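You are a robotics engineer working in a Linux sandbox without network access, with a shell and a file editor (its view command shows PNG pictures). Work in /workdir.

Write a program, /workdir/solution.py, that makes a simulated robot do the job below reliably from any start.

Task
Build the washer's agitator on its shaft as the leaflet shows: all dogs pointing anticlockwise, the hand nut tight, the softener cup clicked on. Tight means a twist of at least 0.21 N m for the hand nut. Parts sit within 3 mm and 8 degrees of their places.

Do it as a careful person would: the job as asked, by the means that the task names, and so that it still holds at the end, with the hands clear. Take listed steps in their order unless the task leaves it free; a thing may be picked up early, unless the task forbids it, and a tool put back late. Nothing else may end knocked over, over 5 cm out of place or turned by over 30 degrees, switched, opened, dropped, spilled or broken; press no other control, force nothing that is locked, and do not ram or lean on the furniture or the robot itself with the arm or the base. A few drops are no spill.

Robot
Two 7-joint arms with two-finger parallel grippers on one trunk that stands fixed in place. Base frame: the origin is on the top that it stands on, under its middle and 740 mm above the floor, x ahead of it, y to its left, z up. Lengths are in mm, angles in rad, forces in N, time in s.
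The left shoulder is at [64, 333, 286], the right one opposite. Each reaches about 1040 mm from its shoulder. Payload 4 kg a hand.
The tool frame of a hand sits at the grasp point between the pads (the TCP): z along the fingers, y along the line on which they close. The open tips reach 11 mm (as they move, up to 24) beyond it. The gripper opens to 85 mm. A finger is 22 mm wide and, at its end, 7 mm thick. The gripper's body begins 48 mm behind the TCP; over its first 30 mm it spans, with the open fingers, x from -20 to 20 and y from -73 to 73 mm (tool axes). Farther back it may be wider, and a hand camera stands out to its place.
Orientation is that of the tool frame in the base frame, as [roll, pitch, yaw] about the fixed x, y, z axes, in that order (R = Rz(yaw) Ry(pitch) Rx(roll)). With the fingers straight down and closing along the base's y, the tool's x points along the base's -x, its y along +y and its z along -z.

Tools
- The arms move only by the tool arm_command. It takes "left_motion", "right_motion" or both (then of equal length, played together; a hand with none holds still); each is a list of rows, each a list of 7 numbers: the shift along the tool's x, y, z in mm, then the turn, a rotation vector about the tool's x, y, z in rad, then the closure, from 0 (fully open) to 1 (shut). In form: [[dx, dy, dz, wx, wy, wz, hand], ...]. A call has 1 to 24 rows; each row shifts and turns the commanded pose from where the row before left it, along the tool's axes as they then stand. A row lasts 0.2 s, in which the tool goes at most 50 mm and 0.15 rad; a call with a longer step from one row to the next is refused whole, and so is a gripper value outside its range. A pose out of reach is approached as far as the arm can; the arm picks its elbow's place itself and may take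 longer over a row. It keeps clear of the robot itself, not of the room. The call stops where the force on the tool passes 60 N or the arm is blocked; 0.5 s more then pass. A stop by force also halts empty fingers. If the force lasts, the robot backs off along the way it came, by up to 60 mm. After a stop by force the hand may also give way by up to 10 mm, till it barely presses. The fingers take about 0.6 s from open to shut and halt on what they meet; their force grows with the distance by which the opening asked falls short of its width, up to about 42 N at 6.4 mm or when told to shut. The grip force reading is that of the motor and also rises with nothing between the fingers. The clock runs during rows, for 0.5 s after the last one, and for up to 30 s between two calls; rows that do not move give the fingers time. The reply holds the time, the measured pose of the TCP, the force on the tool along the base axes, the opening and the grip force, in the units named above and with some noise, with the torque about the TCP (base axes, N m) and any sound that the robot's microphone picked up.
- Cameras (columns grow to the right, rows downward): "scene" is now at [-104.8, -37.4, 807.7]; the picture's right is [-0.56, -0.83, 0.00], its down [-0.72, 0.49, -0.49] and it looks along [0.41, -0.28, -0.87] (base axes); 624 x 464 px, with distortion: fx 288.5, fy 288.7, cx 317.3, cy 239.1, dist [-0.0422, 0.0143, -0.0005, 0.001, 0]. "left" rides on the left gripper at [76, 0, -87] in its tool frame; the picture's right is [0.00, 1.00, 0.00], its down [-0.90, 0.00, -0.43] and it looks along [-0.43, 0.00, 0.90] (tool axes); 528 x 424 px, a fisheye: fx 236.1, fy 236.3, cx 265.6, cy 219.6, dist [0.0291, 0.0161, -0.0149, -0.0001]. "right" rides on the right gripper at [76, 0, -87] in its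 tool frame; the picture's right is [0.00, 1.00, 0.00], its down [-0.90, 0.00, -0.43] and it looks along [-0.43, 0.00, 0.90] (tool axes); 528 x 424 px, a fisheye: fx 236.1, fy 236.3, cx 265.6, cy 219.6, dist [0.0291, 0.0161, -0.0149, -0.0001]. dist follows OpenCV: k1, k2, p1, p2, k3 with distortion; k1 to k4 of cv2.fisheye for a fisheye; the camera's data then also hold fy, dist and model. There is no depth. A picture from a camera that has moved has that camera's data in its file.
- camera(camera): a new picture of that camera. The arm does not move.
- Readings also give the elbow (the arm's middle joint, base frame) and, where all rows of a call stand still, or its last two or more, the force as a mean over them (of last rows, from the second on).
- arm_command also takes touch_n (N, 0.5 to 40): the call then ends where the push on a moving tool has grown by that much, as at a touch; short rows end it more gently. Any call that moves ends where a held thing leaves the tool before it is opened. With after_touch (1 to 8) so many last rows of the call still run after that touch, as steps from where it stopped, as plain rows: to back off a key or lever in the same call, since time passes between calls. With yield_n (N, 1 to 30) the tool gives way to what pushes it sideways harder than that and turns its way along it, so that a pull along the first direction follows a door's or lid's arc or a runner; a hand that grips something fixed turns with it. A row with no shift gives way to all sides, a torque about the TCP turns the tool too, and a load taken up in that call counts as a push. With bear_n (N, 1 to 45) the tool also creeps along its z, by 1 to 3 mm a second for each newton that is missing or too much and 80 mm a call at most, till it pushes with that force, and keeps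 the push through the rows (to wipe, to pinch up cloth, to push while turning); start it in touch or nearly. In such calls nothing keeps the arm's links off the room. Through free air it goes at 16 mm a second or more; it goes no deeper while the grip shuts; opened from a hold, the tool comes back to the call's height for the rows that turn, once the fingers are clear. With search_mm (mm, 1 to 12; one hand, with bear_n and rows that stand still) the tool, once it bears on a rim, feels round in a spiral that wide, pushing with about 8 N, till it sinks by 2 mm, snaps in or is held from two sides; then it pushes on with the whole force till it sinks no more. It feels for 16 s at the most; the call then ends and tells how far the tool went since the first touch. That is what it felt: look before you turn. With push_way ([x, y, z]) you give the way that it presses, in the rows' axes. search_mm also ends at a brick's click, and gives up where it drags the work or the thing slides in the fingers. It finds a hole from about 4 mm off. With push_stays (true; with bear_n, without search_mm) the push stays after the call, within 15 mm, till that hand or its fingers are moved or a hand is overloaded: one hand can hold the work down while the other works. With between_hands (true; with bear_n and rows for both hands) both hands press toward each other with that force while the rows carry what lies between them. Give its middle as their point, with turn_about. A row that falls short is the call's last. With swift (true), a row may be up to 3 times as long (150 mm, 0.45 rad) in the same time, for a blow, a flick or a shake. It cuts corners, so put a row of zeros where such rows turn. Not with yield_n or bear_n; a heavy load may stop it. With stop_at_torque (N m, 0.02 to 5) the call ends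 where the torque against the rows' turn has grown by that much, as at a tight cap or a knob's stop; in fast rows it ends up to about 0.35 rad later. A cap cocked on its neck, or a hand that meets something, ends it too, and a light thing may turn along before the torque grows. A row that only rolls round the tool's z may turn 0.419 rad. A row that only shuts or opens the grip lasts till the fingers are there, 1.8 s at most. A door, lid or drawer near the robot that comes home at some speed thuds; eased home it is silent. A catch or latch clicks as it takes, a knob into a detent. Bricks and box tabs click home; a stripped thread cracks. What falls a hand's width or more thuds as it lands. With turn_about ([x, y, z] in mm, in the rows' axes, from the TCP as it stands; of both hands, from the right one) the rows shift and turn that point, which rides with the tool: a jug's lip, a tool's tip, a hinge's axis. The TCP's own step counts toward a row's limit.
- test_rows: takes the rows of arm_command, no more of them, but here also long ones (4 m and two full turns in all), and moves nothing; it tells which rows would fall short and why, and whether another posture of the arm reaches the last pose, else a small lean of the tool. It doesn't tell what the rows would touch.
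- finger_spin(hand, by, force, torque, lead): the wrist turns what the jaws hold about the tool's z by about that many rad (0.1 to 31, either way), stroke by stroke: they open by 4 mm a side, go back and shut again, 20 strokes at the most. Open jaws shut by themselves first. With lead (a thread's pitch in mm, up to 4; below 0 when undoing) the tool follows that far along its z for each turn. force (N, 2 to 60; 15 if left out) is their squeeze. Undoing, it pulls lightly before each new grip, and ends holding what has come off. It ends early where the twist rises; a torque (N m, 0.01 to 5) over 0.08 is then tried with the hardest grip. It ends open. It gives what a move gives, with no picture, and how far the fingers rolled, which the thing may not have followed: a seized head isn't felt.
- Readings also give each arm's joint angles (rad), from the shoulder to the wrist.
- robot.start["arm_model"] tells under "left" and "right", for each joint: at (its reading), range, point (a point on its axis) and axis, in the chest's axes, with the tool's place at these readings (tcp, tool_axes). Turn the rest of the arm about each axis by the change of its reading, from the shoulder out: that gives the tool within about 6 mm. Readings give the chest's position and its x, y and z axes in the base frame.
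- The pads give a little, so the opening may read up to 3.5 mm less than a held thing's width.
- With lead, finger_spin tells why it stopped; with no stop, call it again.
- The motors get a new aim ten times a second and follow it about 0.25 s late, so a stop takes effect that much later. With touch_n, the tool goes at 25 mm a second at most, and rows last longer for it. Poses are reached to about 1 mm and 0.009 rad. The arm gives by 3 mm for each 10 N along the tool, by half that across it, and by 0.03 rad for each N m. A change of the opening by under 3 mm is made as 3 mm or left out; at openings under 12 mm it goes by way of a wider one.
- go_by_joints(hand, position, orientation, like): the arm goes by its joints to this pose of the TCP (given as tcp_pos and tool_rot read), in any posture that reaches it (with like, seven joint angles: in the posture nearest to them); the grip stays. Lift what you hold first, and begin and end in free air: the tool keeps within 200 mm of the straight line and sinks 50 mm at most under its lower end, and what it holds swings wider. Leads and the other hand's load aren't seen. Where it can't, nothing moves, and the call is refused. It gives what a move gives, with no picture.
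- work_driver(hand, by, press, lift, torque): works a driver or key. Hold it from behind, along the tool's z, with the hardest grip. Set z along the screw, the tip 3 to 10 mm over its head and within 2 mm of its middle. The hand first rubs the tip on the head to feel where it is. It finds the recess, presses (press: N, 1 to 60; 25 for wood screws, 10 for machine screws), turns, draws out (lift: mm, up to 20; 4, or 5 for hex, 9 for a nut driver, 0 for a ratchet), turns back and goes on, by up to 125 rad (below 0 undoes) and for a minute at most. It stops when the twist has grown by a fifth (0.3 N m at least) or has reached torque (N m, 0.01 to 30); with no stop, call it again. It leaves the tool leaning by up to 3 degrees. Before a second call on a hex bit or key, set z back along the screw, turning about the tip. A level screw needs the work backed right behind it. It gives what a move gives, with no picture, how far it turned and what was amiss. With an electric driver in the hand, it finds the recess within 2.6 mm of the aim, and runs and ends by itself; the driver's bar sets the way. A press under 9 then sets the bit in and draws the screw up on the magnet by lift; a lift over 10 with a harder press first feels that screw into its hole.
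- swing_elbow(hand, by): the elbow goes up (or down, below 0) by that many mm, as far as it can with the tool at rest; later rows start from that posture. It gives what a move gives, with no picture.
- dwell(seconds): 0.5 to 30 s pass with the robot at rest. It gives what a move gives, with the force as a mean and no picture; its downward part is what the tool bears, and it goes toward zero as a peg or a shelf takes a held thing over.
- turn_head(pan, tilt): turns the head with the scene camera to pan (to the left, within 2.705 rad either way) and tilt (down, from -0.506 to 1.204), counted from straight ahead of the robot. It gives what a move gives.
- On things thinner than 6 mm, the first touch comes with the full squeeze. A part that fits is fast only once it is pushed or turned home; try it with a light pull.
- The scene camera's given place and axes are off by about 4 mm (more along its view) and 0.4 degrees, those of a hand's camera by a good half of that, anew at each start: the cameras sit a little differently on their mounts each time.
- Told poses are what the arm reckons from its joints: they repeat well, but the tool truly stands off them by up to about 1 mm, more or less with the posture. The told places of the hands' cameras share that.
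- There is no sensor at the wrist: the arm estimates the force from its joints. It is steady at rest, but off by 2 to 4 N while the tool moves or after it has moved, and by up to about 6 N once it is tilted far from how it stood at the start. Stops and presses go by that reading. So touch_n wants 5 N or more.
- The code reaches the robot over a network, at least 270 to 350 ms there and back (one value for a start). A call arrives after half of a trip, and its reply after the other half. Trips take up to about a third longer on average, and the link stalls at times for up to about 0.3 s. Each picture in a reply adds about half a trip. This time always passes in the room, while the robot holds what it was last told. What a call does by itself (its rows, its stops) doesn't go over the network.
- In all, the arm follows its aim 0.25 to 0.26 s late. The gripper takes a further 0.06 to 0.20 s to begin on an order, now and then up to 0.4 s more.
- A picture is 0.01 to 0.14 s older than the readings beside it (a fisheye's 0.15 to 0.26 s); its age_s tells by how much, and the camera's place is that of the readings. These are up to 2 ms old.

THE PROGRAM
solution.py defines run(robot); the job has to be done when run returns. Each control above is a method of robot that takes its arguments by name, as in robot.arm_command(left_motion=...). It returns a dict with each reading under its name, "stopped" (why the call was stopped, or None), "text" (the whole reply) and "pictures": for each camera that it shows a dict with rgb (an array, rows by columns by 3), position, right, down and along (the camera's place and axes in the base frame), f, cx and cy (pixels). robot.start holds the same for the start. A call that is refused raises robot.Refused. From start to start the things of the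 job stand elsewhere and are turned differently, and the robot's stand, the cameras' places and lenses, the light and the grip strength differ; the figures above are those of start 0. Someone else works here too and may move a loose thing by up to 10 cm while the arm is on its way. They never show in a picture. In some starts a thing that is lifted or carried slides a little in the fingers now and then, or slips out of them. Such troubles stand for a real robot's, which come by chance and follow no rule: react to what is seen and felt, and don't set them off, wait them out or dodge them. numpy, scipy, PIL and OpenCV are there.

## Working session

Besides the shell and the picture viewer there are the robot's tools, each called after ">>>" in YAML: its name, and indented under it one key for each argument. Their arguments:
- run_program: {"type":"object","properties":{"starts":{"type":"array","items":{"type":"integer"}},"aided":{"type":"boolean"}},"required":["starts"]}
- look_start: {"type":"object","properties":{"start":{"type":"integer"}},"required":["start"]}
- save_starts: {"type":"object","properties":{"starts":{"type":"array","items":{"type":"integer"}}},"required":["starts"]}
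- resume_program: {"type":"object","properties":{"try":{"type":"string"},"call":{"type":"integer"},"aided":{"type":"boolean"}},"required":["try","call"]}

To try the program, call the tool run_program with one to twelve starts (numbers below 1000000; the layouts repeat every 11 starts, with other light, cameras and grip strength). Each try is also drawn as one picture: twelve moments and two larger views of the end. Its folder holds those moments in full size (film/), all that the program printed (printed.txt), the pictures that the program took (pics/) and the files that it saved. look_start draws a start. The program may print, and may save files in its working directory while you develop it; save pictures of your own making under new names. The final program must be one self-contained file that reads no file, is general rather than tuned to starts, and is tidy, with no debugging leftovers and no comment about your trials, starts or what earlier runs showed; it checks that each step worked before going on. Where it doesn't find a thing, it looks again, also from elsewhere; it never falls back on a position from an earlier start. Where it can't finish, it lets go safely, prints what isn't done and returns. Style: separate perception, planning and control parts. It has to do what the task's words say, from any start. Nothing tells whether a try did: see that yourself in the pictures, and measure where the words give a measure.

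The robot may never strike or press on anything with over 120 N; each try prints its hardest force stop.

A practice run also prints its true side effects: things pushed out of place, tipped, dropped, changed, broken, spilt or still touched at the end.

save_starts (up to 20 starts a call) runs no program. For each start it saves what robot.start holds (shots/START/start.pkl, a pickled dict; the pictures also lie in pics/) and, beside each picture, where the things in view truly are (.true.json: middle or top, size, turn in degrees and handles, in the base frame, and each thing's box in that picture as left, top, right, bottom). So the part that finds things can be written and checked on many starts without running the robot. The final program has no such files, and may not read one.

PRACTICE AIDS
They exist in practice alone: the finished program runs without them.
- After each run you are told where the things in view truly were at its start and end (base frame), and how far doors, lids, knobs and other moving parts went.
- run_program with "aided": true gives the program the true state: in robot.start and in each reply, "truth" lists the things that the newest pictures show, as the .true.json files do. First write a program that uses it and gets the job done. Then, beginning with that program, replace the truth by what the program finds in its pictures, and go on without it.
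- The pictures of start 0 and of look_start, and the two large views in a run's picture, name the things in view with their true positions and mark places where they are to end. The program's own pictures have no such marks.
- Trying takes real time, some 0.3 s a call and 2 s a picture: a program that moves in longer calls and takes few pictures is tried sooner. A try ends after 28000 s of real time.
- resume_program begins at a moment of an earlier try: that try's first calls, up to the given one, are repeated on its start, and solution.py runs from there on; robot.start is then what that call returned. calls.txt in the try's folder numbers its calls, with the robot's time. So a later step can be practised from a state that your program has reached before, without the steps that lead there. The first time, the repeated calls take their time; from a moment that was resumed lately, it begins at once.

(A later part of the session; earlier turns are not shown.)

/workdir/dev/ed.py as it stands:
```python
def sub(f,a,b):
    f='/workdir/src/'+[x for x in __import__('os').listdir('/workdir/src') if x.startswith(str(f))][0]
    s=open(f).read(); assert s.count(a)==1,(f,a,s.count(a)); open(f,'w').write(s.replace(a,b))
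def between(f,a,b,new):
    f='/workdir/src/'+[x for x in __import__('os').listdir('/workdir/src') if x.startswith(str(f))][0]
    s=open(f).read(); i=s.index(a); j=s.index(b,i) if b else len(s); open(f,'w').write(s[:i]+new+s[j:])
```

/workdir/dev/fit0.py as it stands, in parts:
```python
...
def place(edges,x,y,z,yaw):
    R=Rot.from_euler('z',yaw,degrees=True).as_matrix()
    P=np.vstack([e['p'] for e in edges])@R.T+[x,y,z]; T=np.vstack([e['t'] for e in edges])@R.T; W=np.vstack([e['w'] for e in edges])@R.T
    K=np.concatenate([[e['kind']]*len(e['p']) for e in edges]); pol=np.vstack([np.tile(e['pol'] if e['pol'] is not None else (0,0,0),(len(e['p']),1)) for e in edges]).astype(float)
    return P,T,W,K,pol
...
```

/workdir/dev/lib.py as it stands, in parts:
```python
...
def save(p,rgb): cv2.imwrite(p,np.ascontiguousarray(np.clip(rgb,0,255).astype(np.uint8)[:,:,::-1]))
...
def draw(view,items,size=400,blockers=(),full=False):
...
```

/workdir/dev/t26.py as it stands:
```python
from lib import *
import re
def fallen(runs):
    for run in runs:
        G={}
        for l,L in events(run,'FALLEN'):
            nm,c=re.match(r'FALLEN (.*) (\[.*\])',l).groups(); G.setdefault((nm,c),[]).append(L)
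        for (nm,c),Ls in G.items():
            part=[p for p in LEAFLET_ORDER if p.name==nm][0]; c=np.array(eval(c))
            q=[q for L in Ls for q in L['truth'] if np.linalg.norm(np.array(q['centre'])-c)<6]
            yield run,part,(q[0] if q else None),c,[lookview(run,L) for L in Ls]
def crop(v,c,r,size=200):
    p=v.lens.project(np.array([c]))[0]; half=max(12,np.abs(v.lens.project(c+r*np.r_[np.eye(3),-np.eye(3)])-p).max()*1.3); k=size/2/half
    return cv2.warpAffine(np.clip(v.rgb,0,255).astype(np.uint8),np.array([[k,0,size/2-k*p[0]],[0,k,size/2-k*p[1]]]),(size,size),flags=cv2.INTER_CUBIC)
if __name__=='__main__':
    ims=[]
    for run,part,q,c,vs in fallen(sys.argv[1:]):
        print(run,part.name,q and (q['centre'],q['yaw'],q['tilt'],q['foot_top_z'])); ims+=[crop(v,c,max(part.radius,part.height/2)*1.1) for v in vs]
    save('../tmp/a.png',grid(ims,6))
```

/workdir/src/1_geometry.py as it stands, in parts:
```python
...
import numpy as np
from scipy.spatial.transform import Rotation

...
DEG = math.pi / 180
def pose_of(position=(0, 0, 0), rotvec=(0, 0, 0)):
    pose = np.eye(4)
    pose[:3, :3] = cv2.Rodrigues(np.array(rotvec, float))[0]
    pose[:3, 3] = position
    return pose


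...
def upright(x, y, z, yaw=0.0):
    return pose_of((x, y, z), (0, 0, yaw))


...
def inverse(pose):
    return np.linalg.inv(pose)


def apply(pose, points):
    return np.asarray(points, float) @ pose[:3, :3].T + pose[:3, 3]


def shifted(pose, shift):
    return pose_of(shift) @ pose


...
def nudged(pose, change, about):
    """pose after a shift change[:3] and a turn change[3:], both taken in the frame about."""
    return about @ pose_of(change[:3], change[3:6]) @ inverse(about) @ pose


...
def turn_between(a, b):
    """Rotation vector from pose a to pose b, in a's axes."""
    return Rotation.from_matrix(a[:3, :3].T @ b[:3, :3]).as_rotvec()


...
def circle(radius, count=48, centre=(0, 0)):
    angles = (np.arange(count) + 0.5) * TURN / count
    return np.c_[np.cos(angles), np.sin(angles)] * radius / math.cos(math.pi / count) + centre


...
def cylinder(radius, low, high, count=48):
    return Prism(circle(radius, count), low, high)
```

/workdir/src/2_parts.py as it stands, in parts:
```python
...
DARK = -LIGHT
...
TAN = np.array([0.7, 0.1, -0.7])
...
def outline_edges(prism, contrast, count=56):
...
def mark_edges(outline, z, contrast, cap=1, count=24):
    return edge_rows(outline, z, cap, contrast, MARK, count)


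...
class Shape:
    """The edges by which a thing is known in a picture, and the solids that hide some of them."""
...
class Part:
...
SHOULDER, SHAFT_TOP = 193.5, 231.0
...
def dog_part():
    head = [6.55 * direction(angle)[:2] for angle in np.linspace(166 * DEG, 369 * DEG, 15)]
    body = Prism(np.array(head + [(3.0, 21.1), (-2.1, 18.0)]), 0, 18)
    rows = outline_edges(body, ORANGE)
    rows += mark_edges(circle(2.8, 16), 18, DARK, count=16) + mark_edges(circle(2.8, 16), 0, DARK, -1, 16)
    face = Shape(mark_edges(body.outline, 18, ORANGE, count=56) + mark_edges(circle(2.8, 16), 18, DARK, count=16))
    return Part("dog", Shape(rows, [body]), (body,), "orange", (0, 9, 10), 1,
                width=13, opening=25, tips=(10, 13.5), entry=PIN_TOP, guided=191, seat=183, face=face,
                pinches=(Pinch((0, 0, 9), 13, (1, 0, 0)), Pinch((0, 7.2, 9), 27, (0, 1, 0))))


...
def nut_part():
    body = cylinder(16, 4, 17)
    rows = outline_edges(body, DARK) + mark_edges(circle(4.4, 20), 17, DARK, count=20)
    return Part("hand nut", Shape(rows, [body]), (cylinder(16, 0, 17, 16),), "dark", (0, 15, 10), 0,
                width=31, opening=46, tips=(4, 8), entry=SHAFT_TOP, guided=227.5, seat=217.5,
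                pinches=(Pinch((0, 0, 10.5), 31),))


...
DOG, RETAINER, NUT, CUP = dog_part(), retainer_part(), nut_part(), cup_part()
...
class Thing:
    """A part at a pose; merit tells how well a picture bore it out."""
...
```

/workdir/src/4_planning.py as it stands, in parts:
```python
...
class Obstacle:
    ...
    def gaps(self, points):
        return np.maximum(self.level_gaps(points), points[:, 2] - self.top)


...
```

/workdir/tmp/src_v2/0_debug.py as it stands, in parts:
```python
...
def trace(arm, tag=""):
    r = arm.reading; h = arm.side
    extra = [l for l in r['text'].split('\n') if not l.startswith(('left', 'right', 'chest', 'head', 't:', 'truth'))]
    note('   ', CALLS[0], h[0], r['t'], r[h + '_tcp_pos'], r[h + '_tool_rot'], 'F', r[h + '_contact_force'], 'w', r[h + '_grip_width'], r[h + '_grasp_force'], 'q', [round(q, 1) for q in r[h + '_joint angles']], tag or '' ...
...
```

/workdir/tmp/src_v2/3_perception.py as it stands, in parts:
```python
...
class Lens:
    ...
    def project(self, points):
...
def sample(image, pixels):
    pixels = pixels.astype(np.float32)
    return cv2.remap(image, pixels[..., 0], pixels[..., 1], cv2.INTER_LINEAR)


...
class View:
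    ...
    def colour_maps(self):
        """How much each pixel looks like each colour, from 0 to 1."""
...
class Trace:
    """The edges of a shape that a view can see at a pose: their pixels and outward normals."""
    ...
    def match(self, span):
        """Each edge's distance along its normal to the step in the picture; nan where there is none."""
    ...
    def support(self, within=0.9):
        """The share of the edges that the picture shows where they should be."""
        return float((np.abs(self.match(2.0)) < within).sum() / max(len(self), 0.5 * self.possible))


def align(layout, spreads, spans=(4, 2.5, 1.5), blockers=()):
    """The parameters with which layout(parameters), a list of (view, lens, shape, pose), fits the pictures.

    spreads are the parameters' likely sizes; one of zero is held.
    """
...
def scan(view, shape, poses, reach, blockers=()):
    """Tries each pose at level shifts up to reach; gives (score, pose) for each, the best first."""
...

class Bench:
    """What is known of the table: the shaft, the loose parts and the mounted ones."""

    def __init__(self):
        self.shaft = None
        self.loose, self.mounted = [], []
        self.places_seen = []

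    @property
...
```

View /workdir/tmp/a.png

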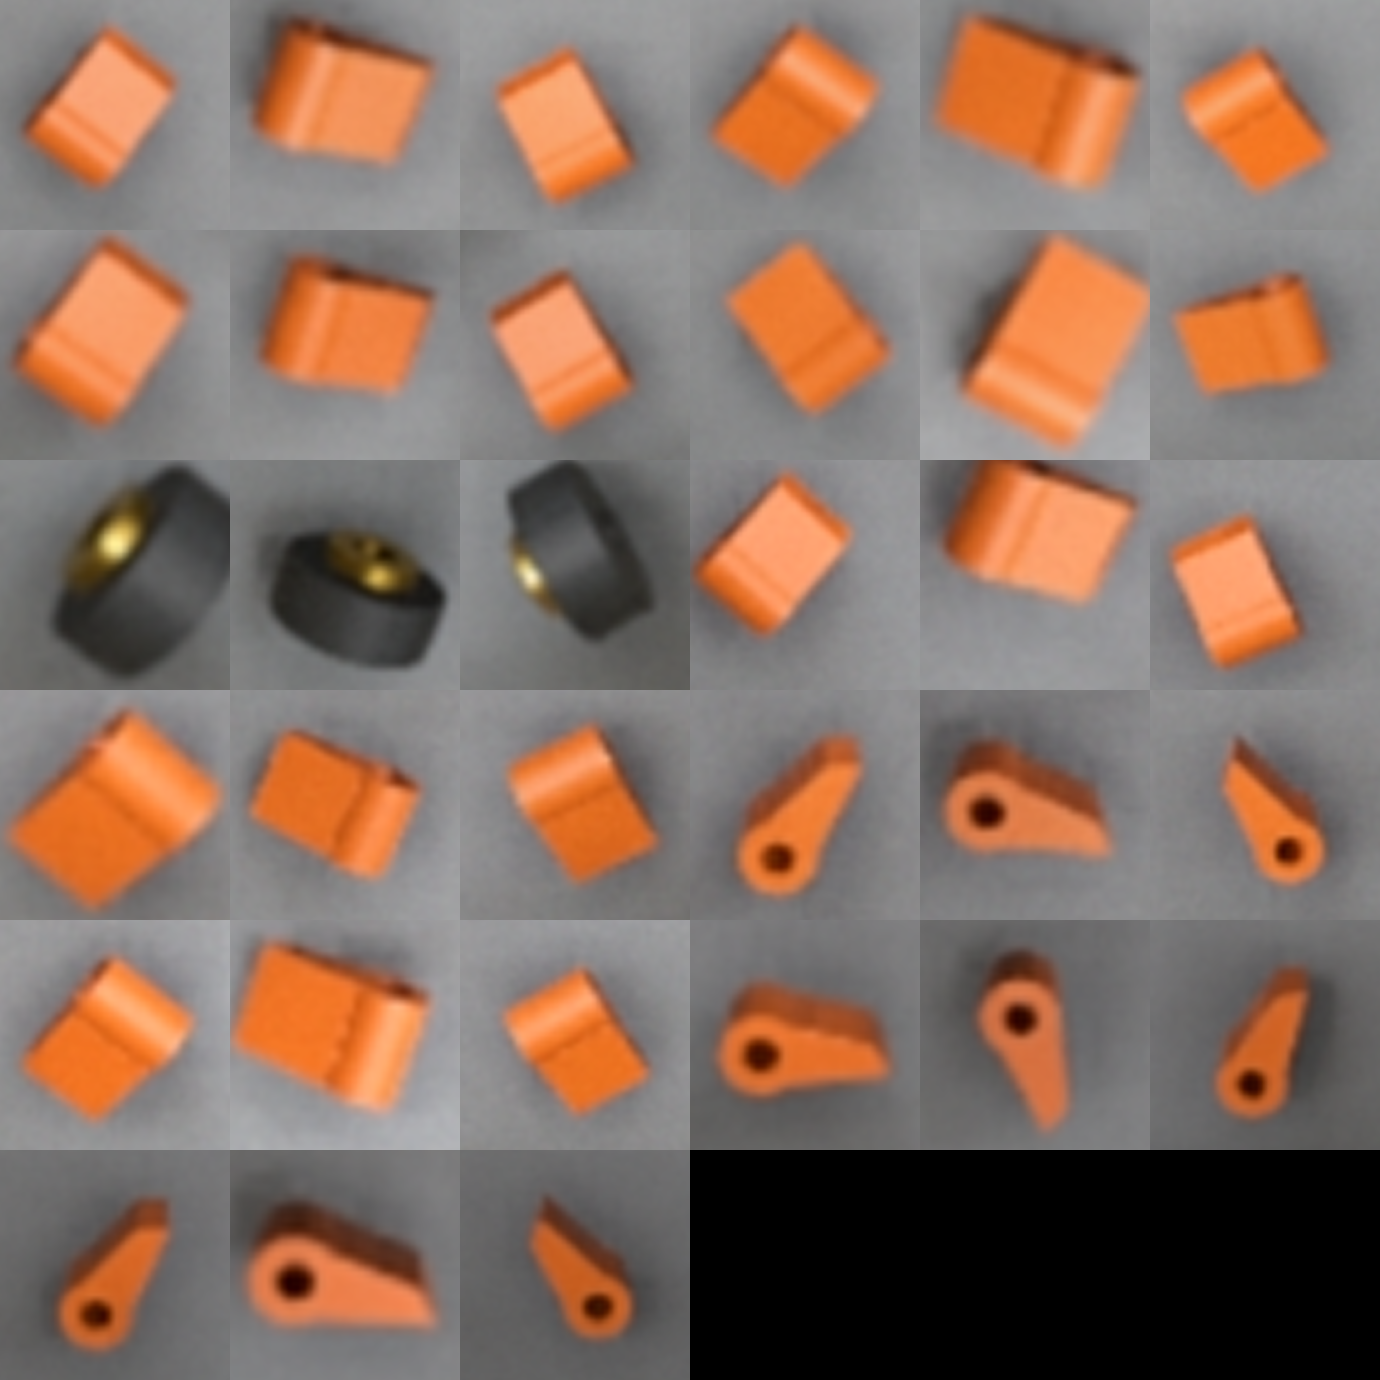

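```bash
cd /workdir/dev; cat > e5.py <<'E'
from ed import *
sub(2,"mark_edges(circle(2.8, 16), 18, DARK, count=16) + mark_edges(circle(2.8, 16), 0, DARK, -1, 16)","mark_edges(circle(2.8, 16), 18, DARK, count=16) + mark_edges(circle(3.8, 16), 0, DARK, -1, 16)")
sub(2,'''    rows = outline_edges(body, DARK) + mark_edges(circle(4.4, 20), 17, DARK, count=20)
    return Part("hand nut", Shape(rows, [body]), (cylinder(16, 0, 17, 16),),''','''    rows = outline_edges(body, DARK) + mark_edges(circle(4.4, 20), 17, DARK, count=20)
    rows += mark_edges(circle(9), 4, TAN, -1)
    return Part("hand nut", Shape(rows, [body]), (cylinder(16, 4, 17, 16), cylinder(9, 0, 4, 16)),''')
sub(3,'''        return float((np.abs(self.match(2.0)) < within).sum() / max(len(self), 0.5 * self.possible))
''','''        return float((np.abs(self.match(2.0)) < within).sum() / max(len(self), 0.5 * self.possible))

    def evidence(self):
        """The count of the edges that are found, each less for being off, less those that are not."""
        offsets = np.nan_to_num(self.match(2.0), nan=2.0)
        return float((2 * np.exp(-(offsets / 0.8) ** 2) - 0.7).sum())
''')
sub(3,'''class Bench:''','''def colour_heart(views, part, place, known):
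    """The point near a place that has the part's colour in all views and is in no known thing, or None."""
    step = max(4.0, part.radius / 5)
    across, heights = np.arange(-70, 71, step), np.arange(0, SHAFT_TOP, step)
    grid = np.stack(np.meshgrid(place[0] + across, place[1] + across, heights, indexing="ij"), -1)
    points = grid.reshape(len(across), -1, 3)
    colour = np.min([sample(view.colour_maps()[part.colour] * view.free, view.lens.project(points))
                     for view in views], 0).ravel()
    for thing in known:
        for solid in thing.part.bulk if thing.part.colour == part.colour else ():
            colour[solid.gaps(apply(inverse(thing.pose), points.reshape(-1, 3))) < 8] = 0
    colour = ndimage.gaussian_filter(colour.reshape(grid.shape[:3]), 0.4 * part.radius / step, mode="constant")
    return grid[np.unravel_index(colour.argmax(), colour.shape)] if colour.max() > 0.04 else None


def meeting_point(eyes, points):
    """The point nearest to the lines from each eye through its point."""
    ways = [(point - eye) / np.linalg.norm(point - eye) for eye, point in zip(eyes, points)]
    across = [1.001 * np.eye(3) - np.outer(way, way) for way in ways]
    return np.linalg.solve(sum(across), sum(each @ point for each, point in zip(across, points)))


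def find_fallen(views, part, place, known):
    """The part near a place, whichever way up it lies, or None."""
    heart = colour_heart(views, part, place, known)
    if heart is None:
        return None
    guesses = []
    for tip in np.arange(0, 360 if part is DOG else 181, 30) * DEG:
        for yaw in np.arange(0, 360, 15) * DEG if part.symmetry or abs(math.sin(tip)) > 0.1 else [0]:
            pose = upright(*heart, yaw) @ pose_of(rotvec=(0, tip, 0)) @ pose_of(-part.middle)
            found = [(view.lens.eye, *best) for view in views
                     for best in scan(view, part.shape, [pose], 4 + 0.3 * part.radius)]
            if len(found) > 1:
                eyes, scores, poses = zip(*found)
                middle = meeting_point(eyes, [apply(each, part.middle) for each in poses])
                guesses.append((sum(scores), shifted(pose, middle - heart)))
    fits = []
    for _, pose in sorted(guesses, key=lambda guess: -guess[0])[:24]:
        about = pose @ pose_of(part.middle)
        change = align(lambda values: [(view, view.lens, part.shape, nudged(pose, values, about)) for view in views],
                       (3, 3, 3, 0.2, 0.2, 0.2 if part.symmetry else 0), (3, 2, 1.5))
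        pose = nudged(pose, change, about)
        traces = [Trace(view, part.shape, pose) for view in views]
        thing = Thing(part, pose, float(np.median([trace.support() for trace in traces])))
        if thing.bottom > -5:
            fits.append((sum(trace.evidence() for trace in traces), thing))
    FITS[:] = sorted(fits, key=lambda fit: -fit[0])
    return max(fits, key=lambda fit: fit[0], default=(0, None))[1]


FITS = []


class Bench:''')
sub(1,"from scipy.spatial","from scipy import ndimage\nfrom scipy.spatial")
E
python3 e5.py; cat > t33.py <<'E'
from t26 import *
def att(t):
    R=t.pose[:3,:3]; u=R[2]  # world up in the part frame
    return 'up' if u[2]>.8 else 'down' if u[2]<-.8 else ('side' if t.part is not DOG else 'A' if u[0]<-.7 else 'B' if u[0]>.7 else '?')
if __name__=='__main__':
  ims=[]
  for run,part,q,c,vs in fallen(sys.argv[1:]):
    t0=time.time(); t=find_fallen(vs,part,c,[])
    if t is None: print(run,part.name,None); continue
    alt=[(att(f),round(e)) for e,f in FITS if np.linalg.norm(turn_between(f.pose,t.pose))>.8 and (part.symmetry or f.pose[:3,2]@t.pose[:3,2]<.7)][:2]
    print(run,part.name,q and (q['centre'],q['tilt']),'->',t.middle.round(1),att(t),t.pose[2,:3].round(2),'bottom',round(t.bottom,1),'merit',round(t.merit,2),'ev',round(FITS[0][0]),alt,round(time.time()-t0,1))
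    ims+=([draw(v,[(part.shape,t.pose)],200) for v in vs]+[np.zeros((200,200,3),np.uint8)]*3)[:3]
  save('../tmp/a.png',grid(ims,9))
E
python3 t33.py 033_start44 033_start51 033_start50 027_start12 027_start18; grep TRUTH ../runs/033_start{44,51}/trace.txt | sed 's/.*\], \[\([^]]*\)\], \[0.0, 0.0, 0.0, 1.0\]\]/\1/'
```

```text
033_start44 dog ([167.0, 42.0, 5.0], 90) -> [167.8  41.8   7.2] A [-0.95 -0.05  0.31] bottom -1.4 merit 0.77 ev 146 [('B', 142), ('B', 142)] 1.2
033_start44 dog ([268.0, 82.0, 5.0], 90) -> [268.6  81.5   7.3] A [-0.96 -0.   -0.29] bottom -1.5 merit 0.88 ev 124 [('B', 119), ('A', 119)] 1.1
033_start44 dog ([329.0, 43.0, 5.0], 90) -> [329.5  43.4   6.4] A [-0.97 -0.22 -0.12] bottom -0.6 merit 0.68 ev 138 [('B', 134), ('B', 134)] 1.1
033_start44 dog ([292.0, 182.0, 5.0], 90) -> [291.5 182.5   5.9] B [ 0.94 -0.17  0.28] bottom -1.7 merit 0.84 ev 159 [('A', 153), ('A', 152)] 1.1
033_start44 hand nut ([374.0, -42.0, 15.0], 90) -> [373.8 -41.2  14.9] side [-1.   -0.   -0.02] bottom -1.3 merit 0.75 ev 147 [('side', 93), ('side', 93)] 0.6
033_start51 dog None -> [185.7  45.3   5.8] A [-0.95 -0.01  0.3 ] bottom -3.0 merit 0.77 ev 149 [('B', 149), ('B', 144)] 1.2
033_start51 dog ([369.0, -21.0, 5.0], 90) -> [368.5 -20.9   3.9] B [ 0.97 -0.24 -0.09] bottom -1.7 merit 0.7 ev 156 [('A', 147), ('A', 146)] 1.1
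033_start51 dog ([250.0, -40.0, 9.0], 0) -> [249.2 -40.2   8.2] up [ 0.03 -0.    1.  ] bottom -0.9 merit 0.95 ev 211 [('down', 102), ('down', 102)] 1.2
033_start51 dog ([348.0, 180.0, 5.0], 90) -> [347.6 179.6   4.5] B [ 0.96 -0.27  0.  ] bottom -0.4 merit 0.8 ev 143 [('A', 135), ('A', 127)] 1.2
033_start50 dog ([290.0, -20.0, 9.0], 0) -> [290.  -20.4   9.3] up [ 0.05 -0.01  1.  ] bottom 0.1 merit 0.9 ev 231 [('down', 145), ('down', 145)] 1.2
033_start50 dog ([191.0, -40.0, 9.0], 0) -> [190.5 -40.3   9.5] up [0.05 0.02 1.  ] bottom -0.0 merit 0.81 ev 179 [('down', 86), ('down', 86)] 1.2
027_start12 drive cam None
027_start12 dog ([340.0, 74.0, 5.0], 90) -> [338.9  72.6   4.4] A [-0.96 -0.25 -0.14] bottom -3.3 merit 0.88 ev 161 [('B', 138), ('B', 138)] 1.1
027_start12 dog ([333.0, -47.0, 9.0], 180) -> [331.9 -48.3   9.2] down [-0.05 -0.01 -1.  ] bottom -0.1 merit 0.95 ev 234 [('up', 169), ('up', 169)] 1.2
027_start12 dog ([284.0, -10.0, 9.0], 0) -> [282.7 -11.4   9. ] up [ 0.04 -0.02  1.  ] bottom -0.3 merit 0.99 ev 230 [('down', 129), ('down', 129)] 1.1
027_start18 dog ([51.0, 36.0, 5.0], 90) -> [50.5 36.   4.6] B [ 1.   -0.08  0.01] bottom -1.4 merit 0.94 ev 181 [('A', 164), ('A', 164)] 1.2
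027_start18 dog ([161.0, -1.0, 5.0], 90) -> [160.4  -1.6   6.1] A [-0.96 -0.29  0.03] bottom -1.0 merit 0.97 ev 190 [('B', 153), ('B', 151)] 1.2
027_start18 retainer ([366.0, -70.0, 8.0], 180) -> [365.4 -69.2   8.4] down [-0.06 -0.   -1.  ] bottom -0.3 merit 1.0 ev 197 [('up', 150)] 1.0
027_start18 hand nut ([237.0, 56.0, 9.0], 180) -> [236.2  56.5  10.3] down [-0.02  0.03 -1.  ] bottom 1.3 merit 0.89 ev 245 [('up', 188), ('up', 168)] 0.6
027_start18 softener cup ([417.0, 160.0, 51.0], 150) -> [416.2 160.2  51.8] down [-0.5   0.1  -0.86] bottom 0.1 merit 0.98 ev 206 [('side', -60), ('side', -80)] 1.6
-0.999, 0.0, 0.054, 6.51
0.999, 0.003, 0.05, 6.542
-0.999, 0.002, 0.052, 6.512
0.999, 0.002, 0.053, 6.541
0.999, -0.001, 0.052, 15.982
-0.999, 0.0, 0.052, 6.511
0.999, 0.003, 0.054, 6.54
0.002, -0.003, 1.0, 0.065
0.999, -0.002, 0.05, 6.541
```

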